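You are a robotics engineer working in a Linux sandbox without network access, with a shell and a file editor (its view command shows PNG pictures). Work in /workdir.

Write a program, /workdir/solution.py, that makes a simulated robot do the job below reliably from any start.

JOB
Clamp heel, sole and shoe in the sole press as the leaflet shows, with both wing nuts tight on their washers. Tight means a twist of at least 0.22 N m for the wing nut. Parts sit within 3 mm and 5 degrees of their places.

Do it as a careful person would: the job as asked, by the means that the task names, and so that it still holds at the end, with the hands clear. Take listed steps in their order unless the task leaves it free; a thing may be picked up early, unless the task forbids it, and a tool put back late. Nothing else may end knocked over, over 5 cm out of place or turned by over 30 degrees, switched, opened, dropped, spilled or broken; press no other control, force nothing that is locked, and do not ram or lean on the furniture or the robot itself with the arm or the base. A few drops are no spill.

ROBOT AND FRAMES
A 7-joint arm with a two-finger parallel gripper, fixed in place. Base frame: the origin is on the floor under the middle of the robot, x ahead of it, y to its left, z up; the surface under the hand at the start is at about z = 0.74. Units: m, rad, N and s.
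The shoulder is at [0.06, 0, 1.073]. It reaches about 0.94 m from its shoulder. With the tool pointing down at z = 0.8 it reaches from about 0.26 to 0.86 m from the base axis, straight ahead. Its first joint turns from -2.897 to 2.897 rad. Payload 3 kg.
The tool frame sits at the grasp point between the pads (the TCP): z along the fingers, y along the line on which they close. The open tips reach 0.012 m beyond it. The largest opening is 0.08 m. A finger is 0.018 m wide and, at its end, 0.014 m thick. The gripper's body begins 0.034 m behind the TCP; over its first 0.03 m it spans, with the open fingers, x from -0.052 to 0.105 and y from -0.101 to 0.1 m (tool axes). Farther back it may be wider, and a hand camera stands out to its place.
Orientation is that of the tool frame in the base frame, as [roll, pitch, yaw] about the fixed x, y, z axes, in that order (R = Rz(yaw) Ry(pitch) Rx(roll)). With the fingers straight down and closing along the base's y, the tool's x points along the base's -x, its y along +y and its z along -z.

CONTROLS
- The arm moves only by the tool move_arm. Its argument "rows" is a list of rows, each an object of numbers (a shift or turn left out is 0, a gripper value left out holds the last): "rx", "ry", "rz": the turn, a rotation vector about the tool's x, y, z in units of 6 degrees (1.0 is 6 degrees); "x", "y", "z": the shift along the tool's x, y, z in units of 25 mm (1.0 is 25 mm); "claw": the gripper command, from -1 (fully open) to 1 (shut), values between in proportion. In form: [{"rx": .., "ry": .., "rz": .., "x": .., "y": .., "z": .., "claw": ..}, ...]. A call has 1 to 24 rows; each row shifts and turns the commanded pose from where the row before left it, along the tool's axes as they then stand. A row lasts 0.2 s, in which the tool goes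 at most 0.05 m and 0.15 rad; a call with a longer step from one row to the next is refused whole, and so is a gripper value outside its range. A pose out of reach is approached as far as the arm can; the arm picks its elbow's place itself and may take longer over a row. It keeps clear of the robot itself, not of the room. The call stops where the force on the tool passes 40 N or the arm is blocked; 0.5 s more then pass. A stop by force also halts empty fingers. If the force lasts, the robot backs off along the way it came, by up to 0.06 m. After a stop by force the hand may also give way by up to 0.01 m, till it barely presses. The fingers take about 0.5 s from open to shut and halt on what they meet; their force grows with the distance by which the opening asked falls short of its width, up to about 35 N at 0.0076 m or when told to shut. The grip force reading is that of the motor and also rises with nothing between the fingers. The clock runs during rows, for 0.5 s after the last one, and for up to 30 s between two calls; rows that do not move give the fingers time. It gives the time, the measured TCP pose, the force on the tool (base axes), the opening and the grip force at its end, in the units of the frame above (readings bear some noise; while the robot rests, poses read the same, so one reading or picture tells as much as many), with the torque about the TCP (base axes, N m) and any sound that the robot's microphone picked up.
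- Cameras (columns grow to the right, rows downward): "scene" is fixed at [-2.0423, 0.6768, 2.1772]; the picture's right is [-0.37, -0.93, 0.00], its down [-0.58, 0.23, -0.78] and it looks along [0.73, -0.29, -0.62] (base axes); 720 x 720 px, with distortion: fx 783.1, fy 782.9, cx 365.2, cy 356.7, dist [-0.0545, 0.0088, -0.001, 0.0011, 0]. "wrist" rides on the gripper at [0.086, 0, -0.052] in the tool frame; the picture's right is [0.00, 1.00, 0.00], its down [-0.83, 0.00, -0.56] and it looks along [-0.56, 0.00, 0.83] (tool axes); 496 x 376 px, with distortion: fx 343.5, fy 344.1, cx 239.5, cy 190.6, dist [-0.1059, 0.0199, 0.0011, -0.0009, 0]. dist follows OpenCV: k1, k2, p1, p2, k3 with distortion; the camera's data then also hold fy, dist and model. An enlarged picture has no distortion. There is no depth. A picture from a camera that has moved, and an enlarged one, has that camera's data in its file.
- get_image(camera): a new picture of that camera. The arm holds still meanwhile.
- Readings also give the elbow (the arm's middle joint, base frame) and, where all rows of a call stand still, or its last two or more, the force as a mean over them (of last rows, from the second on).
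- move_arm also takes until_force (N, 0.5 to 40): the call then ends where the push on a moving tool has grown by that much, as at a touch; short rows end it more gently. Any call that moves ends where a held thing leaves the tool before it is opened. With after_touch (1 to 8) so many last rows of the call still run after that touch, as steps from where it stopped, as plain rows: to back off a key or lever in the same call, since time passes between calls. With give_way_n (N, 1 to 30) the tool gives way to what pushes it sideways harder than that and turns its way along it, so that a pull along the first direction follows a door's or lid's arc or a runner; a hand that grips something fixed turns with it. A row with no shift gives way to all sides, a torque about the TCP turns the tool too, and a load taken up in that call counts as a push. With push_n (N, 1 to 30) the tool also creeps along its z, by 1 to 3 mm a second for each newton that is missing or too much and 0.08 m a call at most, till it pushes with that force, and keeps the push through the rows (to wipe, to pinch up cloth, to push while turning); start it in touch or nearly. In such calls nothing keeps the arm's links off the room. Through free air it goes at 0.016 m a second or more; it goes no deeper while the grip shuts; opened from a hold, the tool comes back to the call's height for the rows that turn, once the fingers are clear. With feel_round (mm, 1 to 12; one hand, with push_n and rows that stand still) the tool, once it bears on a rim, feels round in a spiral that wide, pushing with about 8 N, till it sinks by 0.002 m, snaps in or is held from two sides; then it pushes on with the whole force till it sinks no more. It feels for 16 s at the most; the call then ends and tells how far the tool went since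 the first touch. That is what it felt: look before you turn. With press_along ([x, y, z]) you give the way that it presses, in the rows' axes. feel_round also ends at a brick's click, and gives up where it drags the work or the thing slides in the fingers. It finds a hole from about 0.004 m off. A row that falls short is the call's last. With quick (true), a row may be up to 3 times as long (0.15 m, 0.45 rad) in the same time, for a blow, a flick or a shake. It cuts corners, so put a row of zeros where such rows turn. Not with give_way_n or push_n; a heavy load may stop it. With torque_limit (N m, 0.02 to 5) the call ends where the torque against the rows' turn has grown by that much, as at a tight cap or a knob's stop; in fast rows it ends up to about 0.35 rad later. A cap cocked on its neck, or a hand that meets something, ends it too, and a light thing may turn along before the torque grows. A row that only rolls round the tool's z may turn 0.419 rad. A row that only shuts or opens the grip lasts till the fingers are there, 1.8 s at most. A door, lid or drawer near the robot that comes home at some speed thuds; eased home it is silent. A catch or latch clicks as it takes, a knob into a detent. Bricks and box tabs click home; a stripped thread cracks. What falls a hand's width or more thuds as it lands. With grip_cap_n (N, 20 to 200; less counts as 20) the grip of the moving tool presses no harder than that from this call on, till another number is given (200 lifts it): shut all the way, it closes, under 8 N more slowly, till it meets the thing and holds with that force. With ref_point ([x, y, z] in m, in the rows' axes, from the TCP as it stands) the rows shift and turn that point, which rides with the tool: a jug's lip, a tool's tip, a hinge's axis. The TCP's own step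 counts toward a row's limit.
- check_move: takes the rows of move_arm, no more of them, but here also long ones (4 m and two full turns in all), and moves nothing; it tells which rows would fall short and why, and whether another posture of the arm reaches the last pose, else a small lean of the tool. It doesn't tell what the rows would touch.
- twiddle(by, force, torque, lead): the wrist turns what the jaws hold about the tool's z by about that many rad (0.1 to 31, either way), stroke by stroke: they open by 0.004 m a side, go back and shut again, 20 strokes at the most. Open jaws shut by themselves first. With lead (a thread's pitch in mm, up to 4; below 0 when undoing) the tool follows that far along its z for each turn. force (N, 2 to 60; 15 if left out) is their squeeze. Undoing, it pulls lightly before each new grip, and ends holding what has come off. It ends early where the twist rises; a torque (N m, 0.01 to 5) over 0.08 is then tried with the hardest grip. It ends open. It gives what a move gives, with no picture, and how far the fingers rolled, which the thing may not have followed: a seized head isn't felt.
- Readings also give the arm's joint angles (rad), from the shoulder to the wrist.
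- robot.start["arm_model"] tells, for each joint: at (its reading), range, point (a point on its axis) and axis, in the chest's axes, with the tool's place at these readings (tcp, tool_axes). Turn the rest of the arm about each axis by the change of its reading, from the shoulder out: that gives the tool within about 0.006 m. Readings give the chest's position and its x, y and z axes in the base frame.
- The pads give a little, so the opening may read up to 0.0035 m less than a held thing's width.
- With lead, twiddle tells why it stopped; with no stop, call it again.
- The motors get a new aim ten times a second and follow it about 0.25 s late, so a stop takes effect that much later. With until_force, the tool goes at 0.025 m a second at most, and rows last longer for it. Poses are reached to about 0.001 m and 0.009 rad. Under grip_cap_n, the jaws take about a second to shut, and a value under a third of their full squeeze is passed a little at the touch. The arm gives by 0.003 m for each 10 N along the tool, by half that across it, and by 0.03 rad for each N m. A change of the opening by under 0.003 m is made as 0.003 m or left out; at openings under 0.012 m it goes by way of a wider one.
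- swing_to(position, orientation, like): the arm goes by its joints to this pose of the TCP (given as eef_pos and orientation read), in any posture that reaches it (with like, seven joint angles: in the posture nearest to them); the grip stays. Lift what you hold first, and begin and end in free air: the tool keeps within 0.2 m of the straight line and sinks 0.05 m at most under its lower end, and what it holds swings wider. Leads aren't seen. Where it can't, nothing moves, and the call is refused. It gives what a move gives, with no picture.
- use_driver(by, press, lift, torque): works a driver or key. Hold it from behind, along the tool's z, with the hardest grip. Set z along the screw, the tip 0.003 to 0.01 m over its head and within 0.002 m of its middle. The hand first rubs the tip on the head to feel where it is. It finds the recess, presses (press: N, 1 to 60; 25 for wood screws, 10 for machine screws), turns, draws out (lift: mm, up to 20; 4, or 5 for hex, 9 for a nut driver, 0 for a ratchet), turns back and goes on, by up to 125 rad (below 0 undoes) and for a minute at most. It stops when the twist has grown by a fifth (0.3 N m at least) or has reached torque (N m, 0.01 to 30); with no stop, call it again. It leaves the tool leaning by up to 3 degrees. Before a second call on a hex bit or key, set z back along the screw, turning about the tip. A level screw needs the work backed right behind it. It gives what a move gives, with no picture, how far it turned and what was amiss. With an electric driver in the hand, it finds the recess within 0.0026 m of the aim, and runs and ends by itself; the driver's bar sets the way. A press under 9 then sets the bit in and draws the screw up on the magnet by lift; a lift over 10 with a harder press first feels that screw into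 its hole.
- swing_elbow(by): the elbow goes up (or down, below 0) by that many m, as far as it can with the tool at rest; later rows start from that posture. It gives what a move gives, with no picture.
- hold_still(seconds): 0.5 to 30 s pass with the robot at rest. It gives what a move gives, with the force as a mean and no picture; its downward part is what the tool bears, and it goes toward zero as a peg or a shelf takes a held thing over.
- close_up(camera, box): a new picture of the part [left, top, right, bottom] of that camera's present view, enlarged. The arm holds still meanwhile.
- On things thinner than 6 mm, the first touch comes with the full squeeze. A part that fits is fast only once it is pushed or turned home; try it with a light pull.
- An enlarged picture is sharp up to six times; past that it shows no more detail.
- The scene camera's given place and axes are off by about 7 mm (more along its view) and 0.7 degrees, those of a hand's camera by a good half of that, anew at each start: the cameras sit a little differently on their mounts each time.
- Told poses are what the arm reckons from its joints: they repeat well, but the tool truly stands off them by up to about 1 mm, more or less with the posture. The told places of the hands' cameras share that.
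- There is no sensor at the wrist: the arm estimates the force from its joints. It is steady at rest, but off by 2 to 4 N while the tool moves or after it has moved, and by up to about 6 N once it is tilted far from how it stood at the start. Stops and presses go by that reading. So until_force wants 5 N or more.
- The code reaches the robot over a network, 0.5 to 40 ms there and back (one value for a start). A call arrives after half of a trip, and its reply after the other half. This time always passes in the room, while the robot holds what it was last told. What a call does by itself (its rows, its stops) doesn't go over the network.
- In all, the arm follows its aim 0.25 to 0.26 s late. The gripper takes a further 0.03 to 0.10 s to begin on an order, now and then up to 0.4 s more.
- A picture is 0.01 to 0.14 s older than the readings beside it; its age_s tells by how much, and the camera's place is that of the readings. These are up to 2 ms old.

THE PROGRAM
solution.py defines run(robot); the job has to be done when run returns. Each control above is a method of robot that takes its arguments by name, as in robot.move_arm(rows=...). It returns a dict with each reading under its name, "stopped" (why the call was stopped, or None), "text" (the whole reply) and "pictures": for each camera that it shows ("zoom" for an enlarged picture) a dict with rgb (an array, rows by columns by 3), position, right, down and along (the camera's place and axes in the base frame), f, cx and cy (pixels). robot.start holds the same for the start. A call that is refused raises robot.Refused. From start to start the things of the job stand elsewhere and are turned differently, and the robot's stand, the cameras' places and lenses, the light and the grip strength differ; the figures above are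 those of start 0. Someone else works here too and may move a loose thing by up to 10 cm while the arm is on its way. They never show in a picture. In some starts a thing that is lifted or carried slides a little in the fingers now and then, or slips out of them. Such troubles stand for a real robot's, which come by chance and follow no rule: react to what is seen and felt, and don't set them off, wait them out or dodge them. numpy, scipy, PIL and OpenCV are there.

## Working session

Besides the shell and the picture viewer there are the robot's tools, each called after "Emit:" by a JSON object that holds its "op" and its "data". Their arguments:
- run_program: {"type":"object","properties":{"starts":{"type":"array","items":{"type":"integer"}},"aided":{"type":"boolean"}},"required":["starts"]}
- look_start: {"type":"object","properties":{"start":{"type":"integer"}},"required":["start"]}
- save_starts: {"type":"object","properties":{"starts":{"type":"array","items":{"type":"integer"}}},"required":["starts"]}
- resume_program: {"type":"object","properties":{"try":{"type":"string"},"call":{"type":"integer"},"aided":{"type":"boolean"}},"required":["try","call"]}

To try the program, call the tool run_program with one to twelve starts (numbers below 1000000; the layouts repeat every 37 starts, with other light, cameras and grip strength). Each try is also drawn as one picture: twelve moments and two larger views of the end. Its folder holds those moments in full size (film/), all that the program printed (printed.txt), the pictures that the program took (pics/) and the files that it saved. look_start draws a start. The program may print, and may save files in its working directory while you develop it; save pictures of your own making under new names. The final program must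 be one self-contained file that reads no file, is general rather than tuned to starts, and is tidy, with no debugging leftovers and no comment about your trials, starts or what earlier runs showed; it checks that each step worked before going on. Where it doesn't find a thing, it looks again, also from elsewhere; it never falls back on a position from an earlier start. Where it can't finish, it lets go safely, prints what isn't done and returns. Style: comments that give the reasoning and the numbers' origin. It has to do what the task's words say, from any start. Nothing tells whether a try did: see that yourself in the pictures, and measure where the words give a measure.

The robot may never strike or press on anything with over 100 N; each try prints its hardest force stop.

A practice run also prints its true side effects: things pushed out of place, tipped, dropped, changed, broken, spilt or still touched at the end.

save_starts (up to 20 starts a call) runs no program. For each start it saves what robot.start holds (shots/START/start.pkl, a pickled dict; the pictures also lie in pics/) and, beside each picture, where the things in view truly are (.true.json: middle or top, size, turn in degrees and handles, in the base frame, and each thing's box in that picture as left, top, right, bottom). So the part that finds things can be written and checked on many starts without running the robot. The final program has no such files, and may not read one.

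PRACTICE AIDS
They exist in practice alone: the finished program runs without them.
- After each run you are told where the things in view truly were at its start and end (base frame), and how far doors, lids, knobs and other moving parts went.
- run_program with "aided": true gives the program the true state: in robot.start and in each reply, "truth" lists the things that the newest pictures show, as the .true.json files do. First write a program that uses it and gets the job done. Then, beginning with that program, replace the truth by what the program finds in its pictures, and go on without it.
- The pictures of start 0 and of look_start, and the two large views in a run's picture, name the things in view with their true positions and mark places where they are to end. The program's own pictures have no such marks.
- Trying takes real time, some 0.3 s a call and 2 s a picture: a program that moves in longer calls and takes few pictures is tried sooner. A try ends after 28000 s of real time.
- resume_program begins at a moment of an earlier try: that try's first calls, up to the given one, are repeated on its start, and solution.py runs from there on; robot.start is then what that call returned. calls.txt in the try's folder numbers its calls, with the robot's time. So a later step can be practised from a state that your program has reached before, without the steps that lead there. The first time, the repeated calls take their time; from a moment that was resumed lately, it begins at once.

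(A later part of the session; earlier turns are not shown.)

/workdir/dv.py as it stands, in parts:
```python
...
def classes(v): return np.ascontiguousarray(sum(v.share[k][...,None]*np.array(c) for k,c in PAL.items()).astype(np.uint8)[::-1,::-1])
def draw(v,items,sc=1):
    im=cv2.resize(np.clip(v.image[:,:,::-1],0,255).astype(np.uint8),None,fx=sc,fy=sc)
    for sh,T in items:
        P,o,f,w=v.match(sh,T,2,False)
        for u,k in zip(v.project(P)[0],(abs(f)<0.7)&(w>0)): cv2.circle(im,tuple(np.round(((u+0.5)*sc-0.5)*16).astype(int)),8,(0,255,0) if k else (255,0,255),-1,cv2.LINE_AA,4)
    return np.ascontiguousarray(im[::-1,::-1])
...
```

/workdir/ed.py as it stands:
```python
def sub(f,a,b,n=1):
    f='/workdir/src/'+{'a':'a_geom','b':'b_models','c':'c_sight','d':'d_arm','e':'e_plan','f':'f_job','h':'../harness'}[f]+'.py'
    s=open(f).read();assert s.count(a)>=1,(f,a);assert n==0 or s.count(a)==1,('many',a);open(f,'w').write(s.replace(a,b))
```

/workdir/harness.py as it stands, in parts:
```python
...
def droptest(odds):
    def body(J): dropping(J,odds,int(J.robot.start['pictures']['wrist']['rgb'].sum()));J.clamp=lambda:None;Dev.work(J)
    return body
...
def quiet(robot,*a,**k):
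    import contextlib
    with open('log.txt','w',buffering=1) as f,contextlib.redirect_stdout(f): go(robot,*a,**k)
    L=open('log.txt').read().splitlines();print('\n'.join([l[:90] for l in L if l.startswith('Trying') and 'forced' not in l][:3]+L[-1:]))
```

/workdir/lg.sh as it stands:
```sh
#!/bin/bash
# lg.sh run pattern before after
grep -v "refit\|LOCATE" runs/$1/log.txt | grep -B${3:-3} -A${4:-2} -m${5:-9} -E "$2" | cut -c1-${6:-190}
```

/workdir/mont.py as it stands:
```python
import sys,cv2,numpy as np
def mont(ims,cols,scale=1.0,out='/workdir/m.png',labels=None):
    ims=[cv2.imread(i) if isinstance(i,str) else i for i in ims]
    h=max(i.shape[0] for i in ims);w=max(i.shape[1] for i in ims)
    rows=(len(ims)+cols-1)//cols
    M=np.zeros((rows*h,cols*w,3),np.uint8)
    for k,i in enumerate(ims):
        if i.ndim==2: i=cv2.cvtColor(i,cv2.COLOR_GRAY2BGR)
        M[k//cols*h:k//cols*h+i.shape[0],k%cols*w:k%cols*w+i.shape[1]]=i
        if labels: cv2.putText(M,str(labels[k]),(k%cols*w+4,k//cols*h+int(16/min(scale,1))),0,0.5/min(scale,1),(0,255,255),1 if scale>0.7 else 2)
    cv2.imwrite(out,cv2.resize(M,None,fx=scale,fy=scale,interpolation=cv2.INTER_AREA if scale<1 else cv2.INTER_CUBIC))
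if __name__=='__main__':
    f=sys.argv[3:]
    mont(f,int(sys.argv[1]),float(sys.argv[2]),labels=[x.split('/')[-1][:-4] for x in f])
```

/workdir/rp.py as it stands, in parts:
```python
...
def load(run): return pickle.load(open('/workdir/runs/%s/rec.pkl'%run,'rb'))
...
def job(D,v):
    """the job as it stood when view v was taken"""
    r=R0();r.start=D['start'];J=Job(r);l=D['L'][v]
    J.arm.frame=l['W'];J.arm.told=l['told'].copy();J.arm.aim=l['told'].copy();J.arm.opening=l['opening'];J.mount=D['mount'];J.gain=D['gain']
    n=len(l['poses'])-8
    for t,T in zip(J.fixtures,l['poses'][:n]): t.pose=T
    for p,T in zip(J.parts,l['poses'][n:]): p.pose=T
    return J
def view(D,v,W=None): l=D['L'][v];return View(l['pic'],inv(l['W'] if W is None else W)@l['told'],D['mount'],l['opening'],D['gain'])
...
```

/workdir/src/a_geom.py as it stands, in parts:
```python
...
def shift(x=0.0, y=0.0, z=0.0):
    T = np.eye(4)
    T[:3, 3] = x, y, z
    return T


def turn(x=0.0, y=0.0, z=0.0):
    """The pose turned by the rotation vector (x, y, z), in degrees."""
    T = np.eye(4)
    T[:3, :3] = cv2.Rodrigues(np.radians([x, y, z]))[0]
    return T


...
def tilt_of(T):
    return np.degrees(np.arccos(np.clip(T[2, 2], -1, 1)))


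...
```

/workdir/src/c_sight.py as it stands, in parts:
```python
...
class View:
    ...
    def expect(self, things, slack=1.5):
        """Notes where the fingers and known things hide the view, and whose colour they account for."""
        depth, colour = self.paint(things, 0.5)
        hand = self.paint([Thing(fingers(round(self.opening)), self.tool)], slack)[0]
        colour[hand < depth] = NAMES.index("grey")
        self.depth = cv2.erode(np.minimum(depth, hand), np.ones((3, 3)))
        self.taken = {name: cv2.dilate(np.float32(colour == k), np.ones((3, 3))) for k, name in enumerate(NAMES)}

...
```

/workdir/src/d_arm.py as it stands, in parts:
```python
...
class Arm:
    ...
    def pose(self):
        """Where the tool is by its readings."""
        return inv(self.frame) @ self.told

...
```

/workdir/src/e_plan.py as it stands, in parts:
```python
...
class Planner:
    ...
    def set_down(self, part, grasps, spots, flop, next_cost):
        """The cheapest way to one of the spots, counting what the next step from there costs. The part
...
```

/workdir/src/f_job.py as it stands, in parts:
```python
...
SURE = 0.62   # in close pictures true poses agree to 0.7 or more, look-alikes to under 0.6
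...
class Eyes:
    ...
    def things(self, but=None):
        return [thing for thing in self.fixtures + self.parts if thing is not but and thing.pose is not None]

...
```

```bash
cd /workdir && export OMP_NUM_THREADS=1 OPENBLAS_NUM_THREADS=1; grep -h "inspect wing.*False" runs/019*/log.txt | cut -c1-150|head -5; ./lg.sh 019_start5 "pick w.* |put |Trying|inspect (bar|wing)" 0 0 150 130 | grep -v "^--" | grep -c .;  ./lg.sh 019_start5 "put " 0 0 150 70 | grep -v "^--" | tr '\n' ' '; echo;  ./lg.sh 019_start13 "put " 0 0 150 70 | grep -v "^--" | tr '\n' ' '; cat > t7.py <<'EOF'
from rp import *
D=load('019_start12');J=job(D,40);p=J.parts[0];V=[view(D,i) for i in (37,38,39)];T=shift(163.6,-121,0.3)@turn(z=70.1)
for v in V: v.expect(J.things(p))
mont([draw(v,[(HEEL,T)]) for v in V]+[classes(v) for v in V],3,0.7)
EOF
python t7.py
```

```text
#677 1413s v177 inspect wing nut at the heel False 0.29 None truly [([29.0, -163.0, 11.0], -5, 0), ([-129.0, -22.0, 26.0], -54, 69)]
#747 1576s v202 inspect wing nut at the heel False 0.26 None truly [([-92.0, -113.0, 11.0], -65, 180), ([-183.0, -26.0, 26.0], -57, 69)]
#781 1664s v218 inspect wing nut at the heel False 0.51 (0.5 -51.8 22.1 y129.4 t68.5) truth-[ 0.2 -0.6  0. ] y-51 t69
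#789 1680s v222 inspect wing nut at the heel False 0.53 (0.8 -51.9 21.8 y129.1 t68.8) truth-[-0.1 -0.6  0.4] y-51 t69
#831 1784s v242 inspect wing nut at the heel False 0.18 None truly [([110.0, -125.0, 11.0], -59, 180), ([10.0, -48.0, 26.0], -51, 69)]
59
#44 106s v16 put (0.0 -168.7 66.3 y0.0 t40.0) ln50 #78 174s v25 put (-87.0 0.0 14.6 y0.0 t0.0) ln0 #107 239s v33 put (-87.0 0.0 14.6 y0.0 t0.0) ln0 #139 299s v41 put (0.0 0.0 30.5 y0.0 t0.0) ln0 #175 362s v49 put (0.0 0.0 36.3 y0.0 t0.0) ln0 #210 430s v58 put (0.0 0.0 114.8 y0.0 t0.0) ln0 #255 519s v71 put (0.0 -170.0 56.0 y0.0 t0.0) ln0 #292 583s v80 put (0.0 0.0 114.8 y0.0 t0.0) ln0 #334 667s v93 put (0.0 -170.0 56.0 y0.0 t0.0) ln0 #371 734s v102 put (0.0 0.0 114.8 y0.0 t0.0) ln0 #416 822s v115 put (0.0 -170.0 56.0 y0.0 t0.0) ln0 #450 885s v124 put (0.0 0.0 114.8 y0.0 t0.0) ln0 #495 974s v137 put (0.0 -170.0 56.0 y0.0 t0.0) ln0 #532 1040s v146 put (0.0 0.0 36.3 y0.0 t0.0) ln0 #558 1083s v151 put (0.0 0.0 114.8 y0.0 t0.0) ln0 #598 1159s v163 put (-150.0 0.0 132.8 y55.7 t0.0) ln0 #633 1226s v172 put (150.0 0.0 132.8 y-40.3 t0.0) ln0 #667 1289s v181 put (-150.0 0.0 142.8 y85.7 t0.0) ln0 #706 1371s v190 put (150.0 0.0 142.8 y-120.2 t0.0) ln0 
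#44 106s v16 put (0.0 -168.7 66.3 y0.0 t40.0) ln50 #78 175s v25 put (-87.0 0.0 14.6 y0.0 t0.0) ln0 #111 237s v33 put (0.0 0.0 30.5 y0.0 t0.0) ln0 #144 296s v41 put (0.0 0.0 36.3 y0.0 t0.0) ln0 #179 363s v50 put (0.0 0.0 114.8 y0.0 t0.0) ln0 #221 449s v63 put (0.0 -170.0 56.0 y0.0 t0.0) ln0 #258 515s v72 put (0.0 0.0 114.8 y0.0 t0.0) ln0 #300 599s v85 put (0.0 -170.0 56.0 y0.0 t0.0) ln0 #337 665s v94 put (0.0 0.0 36.3 y0.0 t0.0) ln0 #363 709s v99 put (0.0 0.0 114.8 y0.0 t0.0) ln0 #403 787s v111 put (-150.0 0.0 132.8 y-120.2 t0.0) ln0 #438 854s v120 put (150.0 0.0 132.8 y94.1 t0.0) ln0 #473 923s v129 put (330.0 -170.0 12.7 y179.2 t118.5) ln22 #500 975s v134 put (1.7 -1.0 134.3 y-120.0 t10.5) ln69 #531 1036s v139 put (-150.0 0.0 142.8 y-90.2 t0.0) ln0 #566 1103s v148 put (230.0 -170.0 0.0 y120.0 t0.0) ln0 #596 1155s v153 put (150.0 0.0 142.8 y-115.8 t0.0) ln0 
```

View /workdir/m.png

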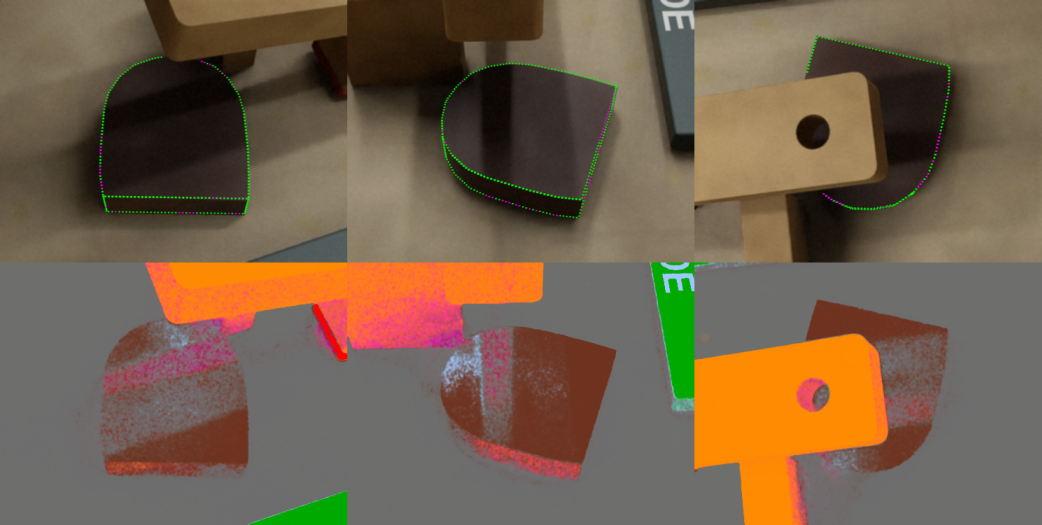

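```bash
cd /workdir && cat > e1.py <<'EOF'
from ed import sub
sub('f','''        if score < SURE or norm(part.middle - middle) > 25 + size / 10:
''','''        # Deep shade lowers the agreement, so later attempts ask for less.
        if score < max(0.5, SURE - 0.03 * attempt) or norm(part.middle - middle) > 25 + size / 10:
''')
sub('e','turn(y=-19) @ turn(x=90), turn(x=118)],\n                   flop=21, spins=True)','turn(y=-19) @ turn(x=90), turn(x=180)],\n                   [turn(x=118.5), turn(x=-118.5)], flop=21, spins=True)')
sub('e','[turn(y=-12), turn(x=90), turn(x=-90), turn(x=180)], flop=48)','[turn(y=-12), turn(x=180)], [turn(x=90), turn(x=-90)], flop=48)')
sub('e','rests=(), flop=0, spins=False):','rests=(), sides=(), flop=0, spins=False):')
sub('e','self.rests, self.flop, self.spins = [np.eye(4), *rests], flop, spins','self.rests, self.sides, self.flop, self.spins = [np.eye(4), *rests, *sides], sides, flop, spins')
sub('e','''        if plan is NO_PLAN:
            spots = self.spots(part, shift(*-part.pose[:3, 3]) @ part.pose, 20)
            plan = self.set_down(part, grasps, spots, 0, self.detour)
''','''        for attitude in (shift(*-part.pose[:3, 3]) @ part.pose, *part.sides)[int(tilt_of(part.pose) > 135):]:
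            if plan is NO_PLAN and grasps:
                plan = self.set_down(part, grasps, self.spots(part, attitude, 20), 0, self.detour)
''')
sub('e','better grasp, else, as it lies, out into the open.','better grasp, else out into the open, as it lies or on its side.')
EOF
python e1.py; cat > solution.py <<'EOF'
import sys; sys.path.insert(0,"/workdir")
from harness import *
def run(robot): quiet(robot,droptest(dict(heel=1,sole=1,shoe=1,bar=1,washer=1,wing=1)))
EOF
```

```text
(no output)
```

Emit:
{"op": "run_program", "data": {"starts": [6,8,9,15,16,18,19,21], "aided": true}}

```text
start 6: the program ran to its end; ended at 774 s after 348 calls; force stops 0; side effects: none; picture: runs/021_start6/film.png
truly, at the start (base frame, m): heel block middle [0.666, 0.336, 0.761], turned -154.0 degrees; leather sole middle [0.16, 0.663, 0.76], turned 45.0 degrees; small patent shoe middle [0.242, 0.581, 0.784], turned 45.0 degrees; press bar middle [0.341, 0.327, 0.789], turned -45.0 degrees; wing nut middle [0.386, 0.212, 0.76], turned -15.0 degrees; wing nut middle [0.769, 0.245, 0.76], turned 45.0 degrees; press board middle [0.419, 0.404, 0.772], turned -45.0 degrees; sole press middle [0.461, 0.447, 0.821], turned -45.0 degrees
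truly, at the end (base frame, m): heel block middle [0.399, 0.509, 0.771], turned -45.0 degrees; leather sole middle [0.462, 0.447, 0.782], turned -45.0 degrees; small patent shoe middle [0.347, 0.422, 0.791], turned -34.0 degrees; press bar middle [0.339, 0.324, 0.789], turned -44.0 degrees; press washer middle [0.67, 0.168, 0.758], turned -45.0 degrees; wing nut middle [0.386, 0.212, 0.76], turned -15.0 degrees; wing nut middle [0.769, 0.245, 0.76], turned 45.0 degrees; press board middle [0.419, 0.404, 0.772], turned -45.0 degrees; sole press middle [0.461, 0.447, 0.821], turned -45.0 degrees
Trying again: the shoe can't be taken as it lies.
Trying again: the shoe can't be taken as it lies.
Trying again: the shoe can't be taken as it lies.
#346 771s v127 NOT DONE the shoe could not be fitted

start 8: the program ran to its end; ended at 738 s after 329 calls; force stops 0; side effects: none; picture: runs/021_start8/film.png
truly, at the start (base frame, m): heel block middle [0.698, 0.313, 0.757], turned 80.0 degrees; leather sole middle [0.16, 0.663, 0.76], turned 45.0 degrees; small patent shoe middle [0.242, 0.581, 0.784], turned 45.0 degrees; press bar middle [0.372, 0.319, 0.769], turned 156.0 degrees; press washer middle [0.712, 0.21, 0.758], turned -45.0 degrees; press washer middle [0.67, 0.168, 0.758], turned -45.0 degrees; wing nut middle [0.486, 0.117, 0.76], turned -171.0 degrees; wing nut middle [0.642, 0.038, 0.76], turned 119.0 degrees; press board middle [0.419, 0.404, 0.772], turned -45.0 degrees; sole press middle [0.461, 0.447, 0.821], turned -45.0 degrees
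truly, at the end (base frame, m): heel block middle [0.399, 0.508, 0.771], turned -45.0 degrees; leather sole middle [0.461, 0.447, 0.782], turned -44.0 degrees; small patent shoe middle [0.348, 0.404, 0.771], turned -50.0 degrees; press bar middle [0.371, 0.315, 0.769], turned 153.0 degrees; press washer middle [0.712, 0.21, 0.758], turned -45.0 degrees; press washer middle [0.67, 0.168, 0.758], turned -45.0 degrees; wing nut middle [0.486, 0.117, 0.76], turned -171.0 degrees; wing nut middle [0.642, 0.038, 0.76], turned 119.0 degrees; sole press leaflet middle [0.567, 0.683, 0.873], turned -38.0 degrees; sole press middle [0.461, 0.447, 0.821], turned -45.0 degrees; press board middle [0.419, 0.404, 0.772], turned -45.0 degrees
#327 736s v121 NOT DONE the shoe was not found

start 9: the program ran to its end; ended at 712 s after 320 calls; force stops 0; side effects: none; picture: runs/021_start9/film.png
truly, at the start (base frame, m): heel block middle [0.73, 0.23, 0.757], turned 173.0 degrees; leather sole middle [0.196, 0.557, 0.76], turned 45.0 degrees; small patent shoe middle [0.277, 0.475, 0.784], turned 45.0 degrees; press bar middle [0.376, 0.221, 0.789], turned -45.0 degrees; press washer middle [0.747, 0.104, 0.758], turned -45.0 degrees; press washer middle [0.705, 0.062, 0.758], turned -45.0 degrees; wing nut middle [0.538, -0.03, 0.754], turned 35.0 degrees; wing nut middle [0.611, -0.035, 0.76], turned 153.0 degrees
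truly, at the end (base frame, m): heel block middle [0.435, 0.403, 0.771], turned -45.0 degrees; leather sole middle [0.199, 0.487, 0.756], turned 58.0 degrees; small patent shoe middle [0.277, 0.475, 0.784], turned 45.0 degrees; press bar middle [0.376, 0.221, 0.789], turned -45.0 degrees; wooden linen tray middle [-0.075, 0.749, 0.762], turned -45.0 degrees
Trying again: the sole can't be taken as it lies.
Trying again: the sole can't be taken as it lies.
Trying again: the sole can't be taken as it lies.
#318 709s v114 NOT DONE the sole could not be fitted

start 15: the program ran to its end; ended at 654 s after 273 calls; force stops 0; side effects: none; picture: runs/021_start15/film.png
truly, at the start (base frame, m): heel block middle [0.698, 0.322, 0.757], turned 46.0 degrees; leather sole middle [0.16, 0.663, 0.76], turned 45.0 degrees; small patent shoe middle [0.241, 0.582, 0.784], turned 45.0 degrees; press bar middle [0.341, 0.327, 0.789], turned -45.0 degrees; press washer middle [0.712, 0.21, 0.758], turned -45.0 degrees; press washer middle [0.67, 0.168, 0.758], turned -45.0 degrees; wing nut middle [0.364, 0.217, 0.751], turned 123.0 degrees; wing nut middle [0.619, 0.055, 0.76], turned 40.0 degrees; press board middle [0.418, 0.405, 0.772], turned -45.0 degrees; sole press middle [0.461, 0.447, 0.821], turned -45.0 degrees
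truly, at the end (base frame, m): heel block middle [0.4, 0.509, 0.771], turned -46.0 degrees; leather sole middle [0.304, 0.444, 0.759], turned -29.0 degrees; small patent shoe middle [0.241, 0.582, 0.784], turned 45.0 degrees; press bar middle [0.34, 0.326, 0.789], turned -44.0 degrees; press washer middle [0.67, 0.168, 0.758], turned -45.0 degrees; wing nut middle [0.364, 0.217, 0.751], turned 123.0 degrees; wing nut middle [0.619, 0.055, 0.76], turned 40.0 degrees; press board middle [0.418, 0.405, 0.772], turned -45.0 degrees; sole press middle [0.461, 0.447, 0.821], turned -45.0 degrees
Trying again: the sole can't be taken as it lies.
Trying again: the sole can't be taken as it lies.
Trying again: the sole can't be taken as it lies.
#271 651s v108 NOT DONE the sole could not be fitted

start 16: the program ran to its end; ended at 538 s after 205 calls; force stops 0; side effects: none; picture: runs/021_start16/film.png
truly, at the start (base frame, m): heel block middle [0.7, -0.205, 0.765], turned -99.0 degrees; leather sole middle [0.632, 0.405, 0.76], turned 0.0 degrees; small patent shoe middle [0.632, 0.29, 0.784], turned 0.0 degrees; press bar middle [0.522, 0.04, 0.789], turned -90.0 degrees; press washer middle [0.702, -0.305, 0.758], turned -90.0 degrees; press washer middle [0.642, -0.305, 0.758], turned -90.0 degrees; wing nut middle [0.461, -0.338, 0.751], turned -59.0 degrees; wing nut middle [0.571, -0.344, 0.76], turned -96.0 degrees; press board middle [0.632, 0.04, 0.772], turned -90.0 degrees; sole press middle [0.692, 0.04, 0.821], turned -90.0 degrees
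truly, at the end (base frame, m): heel block middle [0.571, 0.008, 0.757], turned -126.0 degrees; leather sole middle [0.632, 0.405, 0.76], turned 0.0 degrees; small patent shoe middle [0.632, 0.29, 0.784], turned 0.0 degrees; press bar middle [0.522, 0.04, 0.789], turned -90.0 degrees; press washer middle [0.702, -0.305, 0.758], turned -90.0 degrees; press washer middle [0.642, -0.305, 0.758], turned -90.0 degrees; wing nut middle [0.461, -0.338, 0.751], turned -59.0 degrees; wing nut middle [0.571, -0.344, 0.76], turned -96.0 degrees; press board middle [0.632, 0.04, 0.772], turned -90.0 degrees; sole press middle [0.692, 0.04, 0.821], turned -90.0 degrees
Trying again: the heel can't be taken as it lies.
Trying again: the heel can't be taken as it lies.
Trying again: the heel can't be taken as it lies.
#203 534s v92 NOT DONE the heel could not be fitted

start 18: the program ran to its end; ended at 1324 s after 636 calls; force stops 0; side effects: none; picture: runs/021_start18/film.png
truly, at the start (base frame, m): heel block middle [0.791, 0.201, 0.761], turned 47.0 degrees; leather sole middle [0.266, 0.557, 0.76], turned 45.0 degrees; small patent shoe middle [0.354, 0.502, 0.784], turned 47.0 degrees; press bar middle [0.447, 0.221, 0.789], turned -45.0 degrees; press washer middle [0.818, 0.104, 0.758], turned -45.0 degrees; press washer middle [0.776, 0.062, 0.758], turned -45.0 degrees; wing nut middle [0.51, 0.07, 0.751], turned 171.0 degrees; wing nut middle [0.742, -0.065, 0.76], turned 3.0 degrees; press board middle [0.525, 0.299, 0.772], turned -45.0 degrees; sole press middle [0.567, 0.341, 0.821], turned -45.0 degrees
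truly, at the end (base frame, m): heel block middle [0.505, 0.404, 0.771], turned -45.0 degrees; leather sole middle [0.568, 0.341, 0.782], turned -45.0 degrees; small patent shoe middle [0.567, 0.341, 0.82], turned -46.0 degrees; press bar middle [0.567, 0.341, 0.848], turned -45.0 degrees; press washer middle [0.818, 0.104, 0.758], turned -45.0 degrees; press washer middle [0.523, 0.331, 0.764], turned -43.0 degrees; wing nut middle [0.51, 0.07, 0.751], turned 171.0 degrees; wing nut middle [0.742, -0.065, 0.76], turned 3.0 degrees; sole press middle [0.567, 0.341, 0.821], turned -45.0 degrees; press board middle [0.525, 0.299, 0.772], turned -45.0 degrees; sole press leaflet middle [0.807, 0.482, 0.873], turned -58.0 degrees
Trying again: a move was stopped in row 4: the held thing left the tool.
Trying again: the fingers missed the washer at the heel.
Trying again: a move was stopped in row 15: the held thing left the tool.
#634 1320s v202 NOT DONE the washer at the heel could not be fitted

start 19: the program ran to its end; ended at 670 s after 281 calls; force stops 0; side effects: none; picture: runs/021_start19/film.png
truly, at the start (base frame, m): heel block middle [0.639, -0.343, 0.762], turned 13.0 degrees; leather sole middle [0.532, 0.255, 0.76], turned 0.0 degrees; small patent shoe middle [0.532, 0.14, 0.784], turned 0.0 degrees; press bar middle [0.422, -0.11, 0.789], turned -90.0 degrees; press washer middle [0.602, -0.455, 0.758], turned -90.0 degrees; press washer middle [0.542, -0.455, 0.758], turned -90.0 degrees; wing nut middle [0.532, -0.345, 0.76], turned -154.0 degrees; wing nut middle [0.432, -0.395, 0.76], turned 91.0 degrees
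truly, at the end (base frame, m): heel block middle [0.592, -0.022, 0.771], turned -90.0 degrees; leather sole middle [0.598, 0.212, 0.758], turned -14.0 degrees; small patent shoe middle [0.532, 0.14, 0.784], turned 0.0 degrees; press bar middle [0.422, -0.11, 0.789], turned -90.0 degrees; wing nut middle [0.532, -0.345, 0.76], turned -154.0 degrees; wooden linen tray middle [0.477, 0.582, 0.762], turned -90.0 degrees
Trying again: the sole can't be taken as it lies.
Trying again: the sole can't be taken as it lies.
Trying again: the sole can't be taken as it lies.
#279 667s v109 NOT DONE the sole could not be fitted

start 21: the program ran to its end; ended at 775 s after 353 calls; force stops 0; side effects: none; picture: runs/021_start21/film.png
truly, at the start (base frame, m): heel block middle [0.715, 0.193, 0.762], turned 153.0 degrees; leather sole middle [0.196, 0.557, 0.76], turned 45.0 degrees; small patent shoe middle [0.277, 0.475, 0.784], turned 45.0 degrees; press bar middle [0.376, 0.221, 0.789], turned -45.0 degrees; press washer middle [0.747, 0.104, 0.758], turned -45.0 degrees; press washer middle [0.705, 0.062, 0.758], turned -45.0 degrees; wing nut middle [0.564, -0.056, 0.751], turned 131.0 degrees; wing nut middle [0.603, -0.026, 0.76], turned 159.0 degrees; sole press middle [0.496, 0.341, 0.821], turned -45.0 degrees; press board middle [0.454, 0.298, 0.772], turned -45.0 degrees; sole press leaflet middle [0.693, 0.514, 0.873], turned -44.0 degrees
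truly, at the end (base frame, m): heel block middle [0.435, 0.404, 0.771], turned -44.0 degrees; leather sole middle [0.497, 0.34, 0.782], turned -45.0 degrees; small patent shoe middle [0.342, 0.337, 0.791], turned -26.0 degrees; press bar middle [0.376, 0.221, 0.789], turned -45.0 degrees; press washer middle [0.747, 0.104, 0.758], turned -45.0 degrees; press washer middle [0.705, 0.062, 0.758], turned -45.0 degrees; wing nut middle [0.564, -0.056, 0.751], turned 131.0 degrees; wing nut middle [0.603, -0.026, 0.76], turned 159.0 degrees; press board middle [0.454, 0.298, 0.772], turned -45.0 degrees; sole press middle [0.496, 0.341, 0.821], turned -45.0 degrees
Trying again: the shoe can't be taken as it lies.
Trying again: the shoe can't be taken as it lies.
Trying again: the shoe can't be taken as it lies.
#351 773s v124 NOT DONE the shoe could not be fitted
```

```bash
cd /workdir && ls && wc -l src/*.py && cat src/a_geom.py src/b_models.py
```

```text
__pycache__
aid.py
aided_stack.py
build.py
c1.py
c2.py
cal28.pkl
cals.pkl
cals2.pkl
col.py
d1.py
d2.py
d3.py
d4.py
d5.py
d6.py
d7.py
d8.py
dev.py
dev2.py
dv.py
e1.py
ed.py
g1.py
g2.pkl
g2.py
g3.py
g3_0.5_1.pkl
g3_0.5_2.2.pkl
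g3_0_1.pkl
g3_0_2.2.pkl
g4.py
g5.py
g6.py
g7.py
g8.py
g9.py
harness.py
lg.sh
lib0.py
m.png
m2.png
mont.py
mount2.pkl
old
peek.py
pics
rp.py
runs
shoe2.pkl
shots
show.py
show2.py
solution.py
src
start0
survey_prog.py
t1.py
t2.py
t3.py
t4.py
t5.py
t6.py
t7.py
tab.py
wrap.py
  205 src/a_geom.py
  102 src/b_models.py
  338 src/c_sight.py
  198 src/d_arm.py
  301 src/e_plan.py
  565 src/f_job.py
 1709 total
from collections import namedtuple
from contextlib import suppress
from copy import copy
from functools import lru_cache

import cv2
import numpy as np
from scipy.sparse import coo_matrix
from scipy.sparse.csgraph import dijkstra
from scipy.spatial import ConvexHull
from scipy.spatial.transform import Rotation

# ---------------------------------------------------------------- poses and solids

inv = np.linalg.inv
norm = np.linalg.norm


def shift(x=0.0, y=0.0, z=0.0):
    T = np.eye(4)
    T[:3, 3] = x, y, z
    return T


def turn(x=0.0, y=0.0, z=0.0):
    """The pose turned by the rotation vector (x, y, z), in degrees."""
    T = np.eye(4)
    T[:3, :3] = cv2.Rodrigues(np.radians([x, y, z]))[0]
    return T


def nudge(d):
    """The pose given by three shifts and a rotation vector."""
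    return shift(*d[:3]) @ turn(*d[3:6])


def rotvec(T):
    return Rotation.from_matrix(T[:3, :3]).as_rotvec(degrees=True)


def carry(T, points):
    return np.asarray(points, float) @ T[:3, :3].T + T[:3, 3]


def unit(v):
    return v / np.maximum(norm(v, axis=-1, keepdims=True), 1e-12)


def wrap(angle):
    return (angle + 180) % 360 - 180


def yaw_of(T):
    """The turn about the vertical that is left once the tilt of an upright thing is taken out."""
    return np.degrees(np.arctan2(T[1, 0] - T[0, 1], T[0, 0] + T[1, 1]))


def tilt_of(T):
    return np.degrees(np.arccos(np.clip(T[2, 2], -1, 1)))


def upright(T):
    return shift(*T[:3, 3]) @ turn(z=yaw_of(T))


def gap_between(A, B):
    """How far two poses are apart: (mm, degrees)."""
    return norm((A - B)[:3, 3]), norm(rotvec(inv(A) @ B))


class Solid:
    """A convex body, with the colour by which it is sought. Without one it only hides and hinders,
    though it may still account for pixels of the colour that it looks."""

    def __init__(self, corners, colour=None, looks=None):
        corners = np.asarray(corners, float)
        hull = ConvexHull(corners)
        self.colour, self.looks = colour, looks or colour
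        self.corners = corners[hull.vertices]
        self.planes = np.unique(hull.equations.round(6), axis=0)
        ends, normals = [], []
        for i, neighbours in enumerate(hull.neighbors):
            for k, j in enumerate(neighbours):
                if i < j and hull.equations[i, :3] @ hull.equations[j, :3] < 0.99999:
                    ends.append(corners[np.delete(hull.simplices[i], k)])
                    normals.append(hull.equations[[i, j], :3])
        self.ends, self.normals = np.array(ends), np.array(normals)
        self.wire = np.insert(np.vstack([self.corners, self.edge_points(5)[0]]), 3, 1, axis=1).T

    def edge_points(self, spacing):
        """Points along the edges, each with the edge's direction and the normals of its two faces."""
        start, span = self.ends[:, 0], self.ends[:, 1] - self.ends[:, 0]
        counts = np.ceil(norm(span, axis=1) / spacing).astype(int)
        edge = np.repeat(np.arange(len(span)), counts)
        part = (np.arange(len(edge)) - (np.cumsum(counts) - counts)[edge] + 0.5) / counts[edge]
        return start[edge] + span[edge] * part[:, None], unit(span)[edge], self.normals[edge]

    def distance(self, points):
        """How far the points are outside (never too much; below zero inside)."""
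        return (self.planes[:, :3] @ points.T + self.planes[:, 3:]).max(0)

    def hit(self, eye, rays, grow=0.0):
        """The multiple of each ray at which it enters the body; infinite where it misses."""
        rate = self.planes[:, :3] @ rays.T + 1e-12
        t = (grow - self.planes @ np.r_[eye, 1])[:, None] / rate
        enter, leave = np.where(rate < 0, t, 0).max(0), np.where(rate > 0, t, np.inf).min(0)
        return np.where(enter < leave, enter, np.inf)


def box(x0, x1, y0, y1, z0, z1, colour=None):
    return Solid([(x, y, z) for x in (x0, x1) for y in (y0, y1) for z in (z0, z1)], colour)


def prism(outline, z0, z1, colour=None):
    return Solid([(x, y, z) for x, y in outline for z in (z0, z1)], colour)


def ring(x, y, z, radius, count=24):
    a = np.arange(count) * 2 * np.pi / count
    return np.c_[x + radius * np.cos(a), y + radius * np.sin(a), np.full(count, z)]


def turned(x, y, profile, colour=None, count=24):
    """A round body from (radius, height) pairs."""
    return Solid(np.vstack([ring(x, y, z, r, count) for r, z in profile]), colour)


class Shape:
    """Convex solids and marks (lines on them, such as a hole's rim), with points along all edges.
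    Twins are the turns after which it looks much the same."""

    def __init__(self, solids, marks=(), twins=()):
        self.solids, self.twins = list(solids), twins
        self.corners = np.vstack([s.corners for s in self.solids])
        self.middle = (self.corners.min(0) + self.corners.max(0)) / 2
        self.size = np.ptp(self.corners, axis=0).max()
        self.colours = list(dict.fromkeys(s.colour for s in self.solids if s.colour))
        samples = []
        for k, solid in enumerate(self.solids):
            if solid.colour:
                points, along, normals = solid.edge_points(min(3, self.size / 45))
                # Where two solids of one colour join, no edge shows.
                keep = np.ones(len(points), bool)
                for other in self.solids:
                    if other is not solid and other.colour == solid.colour:
                        keep &= other.distance(points) > 0.05
                samples.append((points[keep], along[keep], normals[keep], np.full(keep.sum(), k)))
        for line in marks:
            samples.append((line, unit(np.gradient(line, axis=0)), np.zeros((len(line), 2, 3)), np.full(len(line), -1)))
        if samples:
            self.points, self.along, self.normals, self.owner = map(np.concatenate, zip(*samples))

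    def edges_from(self, eye):
        """The edge points that show from there, and for each the colour that ends at it ("" if none)."""
        facing = np.einsum("pfi,pi->pf", self.normals, unit(eye - self.points))
        contour = facing[:, 0] * facing[:, 1] < 0
        crease = (facing.min(1) > 0.15) & ((self.normals[:, 0] * self.normals[:, 1]).sum(1) < 0.6)
        index = np.flatnonzero(contour | crease | (self.owner < 0))
        owner = self.owner[index]
        colour = np.where(contour[index], np.array([s.colour or "" for s in self.solids])[owner], "")
        shows = np.ones(len(index), bool)
        for k, solid in enumerate(self.solids):
            t = np.where(owner == k, np.inf, solid.hit(eye, self.points[index] - eye, -0.05))
            shows &= t > 1
            colour[(t < np.inf) & (colour == (solid.colour or ""))] = ""
        return index[shows], colour[shows]


class Thing:
    """A shape at a pose in the press frame (None while that isn't known)."""

    def __init__(self, shape, pose=None):
        self.shape, self.pose = shape, pose

    @property
    def middle(self):
        return carry(self.pose, self.shape.middle)


def placed(things):
    """The things' solids in the press frame, as (points on the edges, planes, lowest and highest corner)."""
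    bodies = []
    for thing in things:
        back = inv(thing.pose)
        for solid in thing.shape.solids:
            corners = carry(thing.pose, solid.corners)
            bodies.append((thing.pose @ solid.wire, solid.planes @ back, corners.min(0), corners.max(0)))
    return bodies


def distance_to(bodies, points):
    """How far each point is from the nearest of the placed solids (never too much)."""
    return np.min([(planes[:, :3] @ points.T + planes[:, 3:]).max(0) for _, planes, _, _ in bodies], axis=0)


def clearance(bodies, others, least=60.0):
    """The smallest gap between two lists of placed solids (never too much), up to least."""
    low, high = np.array([other[2] for other in others]), np.array([other[3] for other in others])
    apart = np.array([np.maximum(low - body[3], body[2] - high).max(1) for body in bodies])
    for i, j in zip(*np.unravel_index(apart.argsort(None), apart.shape)):
        if apart[i, j] >= least:
            break
        gap = min((others[j][1] @ bodies[i][0]).max(0).min(), (bodies[i][1] @ others[j][0]).max(0).min())
        least = min(least, max(gap, apart[i, j]))
    return least
from a_geom import *
# ---------------------------------------------------------------- the shapes of the things
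# Sizes are measured in enlarged pictures from several sides. The press frame has its origin on
# the board under the middle of the press, x from HEEL to TOE and z up.

STUD_X, STUD_TOP = 150.0, 145.0
PLATE_TOP, BENCH_TOP = 14.0, -9.0
STAND_Y, STAND_TOP = -170.0, 56.0
BAR_TOP = 132.8                      # with the bar lying on the shoe
NUT_START, NUT_SEAT = 142.8, 135.2   # a nut's underside when it is first on the stud, and on its washer
PITCH = 1.25                         # of an M8 thread

# The sole's outline as (x, left edge, right edge). Heel and toe pad are cut to the same line.
SOLE_LINE = np.array([
    (-119, 1, -1), (-117.5, 8.6, -8.6), (-114, 16.7, -16.7), (-108, 22.4, -22.6), (-100, 26.6, -26.7),
    (-92, 28.4, -27.9), (-75, 29.4, -28.1), (-64, 29.3, -27.6), (-55, 28.9, -25.8), (-38, 28.4, -22.8),
    (-24, 29.1, -21.4), (-12, 30.1, -20.8), (0, 32.7, -23.1), (12, 36.2, -27.6), (19, 37.6, -30.5),
    (34, 40.0, -37.8), (45, 40.6, -40.1), (60, 39.0, -40.5), (73, 36.1, -39.8), (86, 30.8, -36.1),
    (99, 24.0, -30.6), (110, 17.1, -24.1), (116, 12.0, -18.8), (119, 6.8, -13.2)])


def sole_outline(x0, x1):
    part = SOLE_LINE[(SOLE_LINE[:, 0] >= x0) & (SOLE_LINE[:, 0] <= x1)]
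    return np.vstack([part[:, [0, 2]], part[::-1, :2]])


def upper(*sections):
    """A piece of the shoe through rounded cross-sections, each given as (x, left edge, right edge, height)."""
    arch = (1, 0), (0.98, 0.25), (0.88, 0.5), (0.66, 0.76), (0.25, 0.98)
    return Solid([(x, (left + right) / 2 + side * wide * (left - right) / 2, high * height)
                  for x, left, right, height in sections for side in (-1, 1) for wide, high in arch], looks="grey")


PINS = [(-114.5, 22.7), (-114.5, -22.7), (-59.3, 33.3), (-58.8, -30.5),
        (45.6, 45.0), (45.1, -43.5), (109.4, 23.0), (109.2, -28.6)]
PRESS = Shape(
    [box(-169.6, 169.6, -59.7, 59.7, 2.5, PLATE_TOP - 0.3, "green"), prism(sole_outline(19, 119), 14, 30, "red"),
     box(-54, -50, -17, 17, 14, 22)]
    + [turned(x, y, [(3, 14), (3, 41), (1.1, 49)], "grey", 12) for x, y in PINS]
    + [turned(x, 0, [(7.5, 14), (7.5, 19)], count=12) for x in (-STUD_X, STUD_X)]
    + [turned(x, 0, [(4, 14), (4, STUD_TOP - 1.7), (3, STUD_TOP)], "grey") for x in (-STUD_X, STUD_X)],
    twins=[turn(z=180)])
BOARD = Shape(
    [box(-420, 420, -220, 100, BENCH_TOP, 0), box(-700, 580, -252, 500, -50, BENCH_TOP)]
    + [box(x - 8, x + 8, STAND_Y - 25, STAND_Y + 25, 0, STAND_TOP, "tan") for x in (-125, 125)]
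    + [box(-390, -340, y - 5, y + 5, 0, 8, "tan") for y in (10, -130)]   # rests for the sole,
    + [box(238, 282, y - 5, y + 5, 0, 8, "tan") for y in (27.5, -7.5)]   # the heel
    + [box(341, 349, y - 20, y + 20, 0, 8, "tan") for y in (10, -50)])   # and the washers
# The hand stays off the trays beside the board, the shelves past the bench and the robot's own column.
KEEP_OUT = Shape([box(-700, -515, -245, 200, BENCH_TOP, 50), box(630, 700, -400, 400, -50, 600)])
COLUMN = Shape([turned(0, 0, [(105, -350), (105, 80)], count=12)])
LEAFLET = Shape([Solid([(x, y + back, z) for x in (-209.3, 209.3) for y, z in ((-94.5, 4.5), (50.4, 267))
                        for back in (0, 3)], "grey"),
                 Solid([(x, y, z) for x in (-205, 205) for y, z in ((-90, 0), (52, 260), (97, 0))], looks="grey")])

HEEL = Shape([prism(sole_outline(-119, -55) + [87, 0], *layer) for layer in ((15.7, 16, "brown"), (0, 15.7, "tan"))],
             twins=[turn(z=90), turn(z=-90), turn(z=180)])
SOLE = Shape([prism(sole_outline(a, b), 0, 6, "tan") for a, b in
              ((-119, -55), (-55, -38), (-38, -12), (-12, 0), (0, 19), (19, 119))],
             twins=[turn(z=180), shift(z=6) @ turn(x=180)])
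# The yellow last shows above the shoe's collar, given as (x, middle, half width, height).
COLLAR = [(-110.2, 0, 2.9, 52), (-107, 0.2, 8.6, 50.6), (-98, 0, 14.7, 50), (-88, 0.2, 16.5, 48.7),
          (-72, 0.5, 17.9, 46.7), (-52, 1.1, 17.9, 44.3), (-35, 2.7, 15.7, 47.3), (-19.3, 3.8, 12.5, 54.2),
          (-14, 4.3, 3.4, 65.5), (-94, 0, 5, 68), (-24, 3.8, 4, 69)]
SHOE = Shape(
    [Solid([(x, y + side * half, z) for x, y, half, z in COLLAR for side in (-1, 1)], "yellow"),
     upper((-114, 6, -6, 40), (-108, 16, -16, 43), (-96, 23, -23, 43), (-75, 25, -24, 43), (-12, 26, -17, 43)),
     upper((-12, 26, -17, 62), (15, 32, -25, 50)),
     upper((15, 32, -25, 49), (35, 35.5, -34, 42), (55, 35.5, -36, 37), (75, 31, -35, 33),
           (95, 22, -27, 27), (108, 13, -19, 20), (113, 5, -11, 13))],
    [ring(-68, 0, 70, 4.7)], [shift(-124) @ turn(z=180)])
BAR = Shape([prism([(sx * x, sy * y) for sx in (-1, 1) for sy in (-1, 1) for x, y in ((168, 13), (165, 16))],
                   0, 18, "tan"),
             box(-84.5, -38.5, -13, 13, -8, 0, "red"),
             box(58.5, 80.5, -14, 14, -43, 0, "tan"), box(58.5, 80.5, -14, 14, -49, -43, "red")],
            [ring(x, 0, z, 5) for x in (-STUD_X, STUD_X) for z in (0, 18)],
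            [shift(z=9) @ T @ shift(z=-9) for T in [turn(x=a) for a in (45, -45, 90, -90, 180)] + [turn(y=180), turn(z=180)]])
WASHER = Shape([turned(0, 0, [(13, 0), (13, 2.4)], "grey", 32)], [ring(0, 0, 2.4, 4.5, 48)])
WING = [(6.3, 2.2), (16, 6), (21, 14), (19.8, 22), (13.2, 22.8), (6.5, 11.6)]
NUT = Shape([turned(0, 0, [(8.5, 0), (8.5, 11)], "brass")]
            + [Solid([(side * x, y, z) for x, z in WING for y in (-1.7, 1.7)], "brass") for side in (-1, 1)],
            [ring(0, 0, 11, 4.25), ring(0, 0, 0, 4.25)])


@lru_cache(None)
def fingers(opening):
    """The fingers in the tool frame. They flare outward from the pads toward the hand."""
    pad = [(9, 0, 12), (9, 14, 12), (9, 0, -8), (9, 15, -8)]
    shank = [(9, 2, -8), (9, 15, -8), (10.5, 10, -37), (10.5, 27, -37)]
    return Shape(Solid([(end * x, side * (opening / 2 + y), z) for x, y, z in piece for end in (-1, 1)], "grey")
                 for side in (-1, 1) for piece in (pad, shank))


# The hand: its body, the box on its back, the camera with its strut, and the arm's last link.
HAND = Shape([Solid([(end * x, side * y, z) for x, y, z in ((14, 93, -33.5), (18, 101, -42), (20, 102, -100))
                     for end in (-1, 1) for side in (-1, 1)]),
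              box(-53, 0, -18, 18, -95, -44),
              Solid([(x, y, z) for x, z in ((67, -68), (88, -46), (112, -62), (98, -90)) for y in (-18, 18)]),
              Solid([(x, y, z) for x, z in ((0, -88), (80, -62), (90, -85), (0, -110)) for y in (-7, 7)]),
              box(-37, 37, -100, 100, -145, -92), turned(0, 0, [(46, -85), (58, -270)], count=12)])
# The forearm, from the sixth joint: z is that joint's axis, along which it bulges, and x points to the elbow.
FOREARM = Shape([Solid(np.vstack([ring(0, 0, -55, 55, 10), ring(0, 0, 135, 50, 10), ring(0, 0, 200, 60, 8)[:, ::-1]]))])
```

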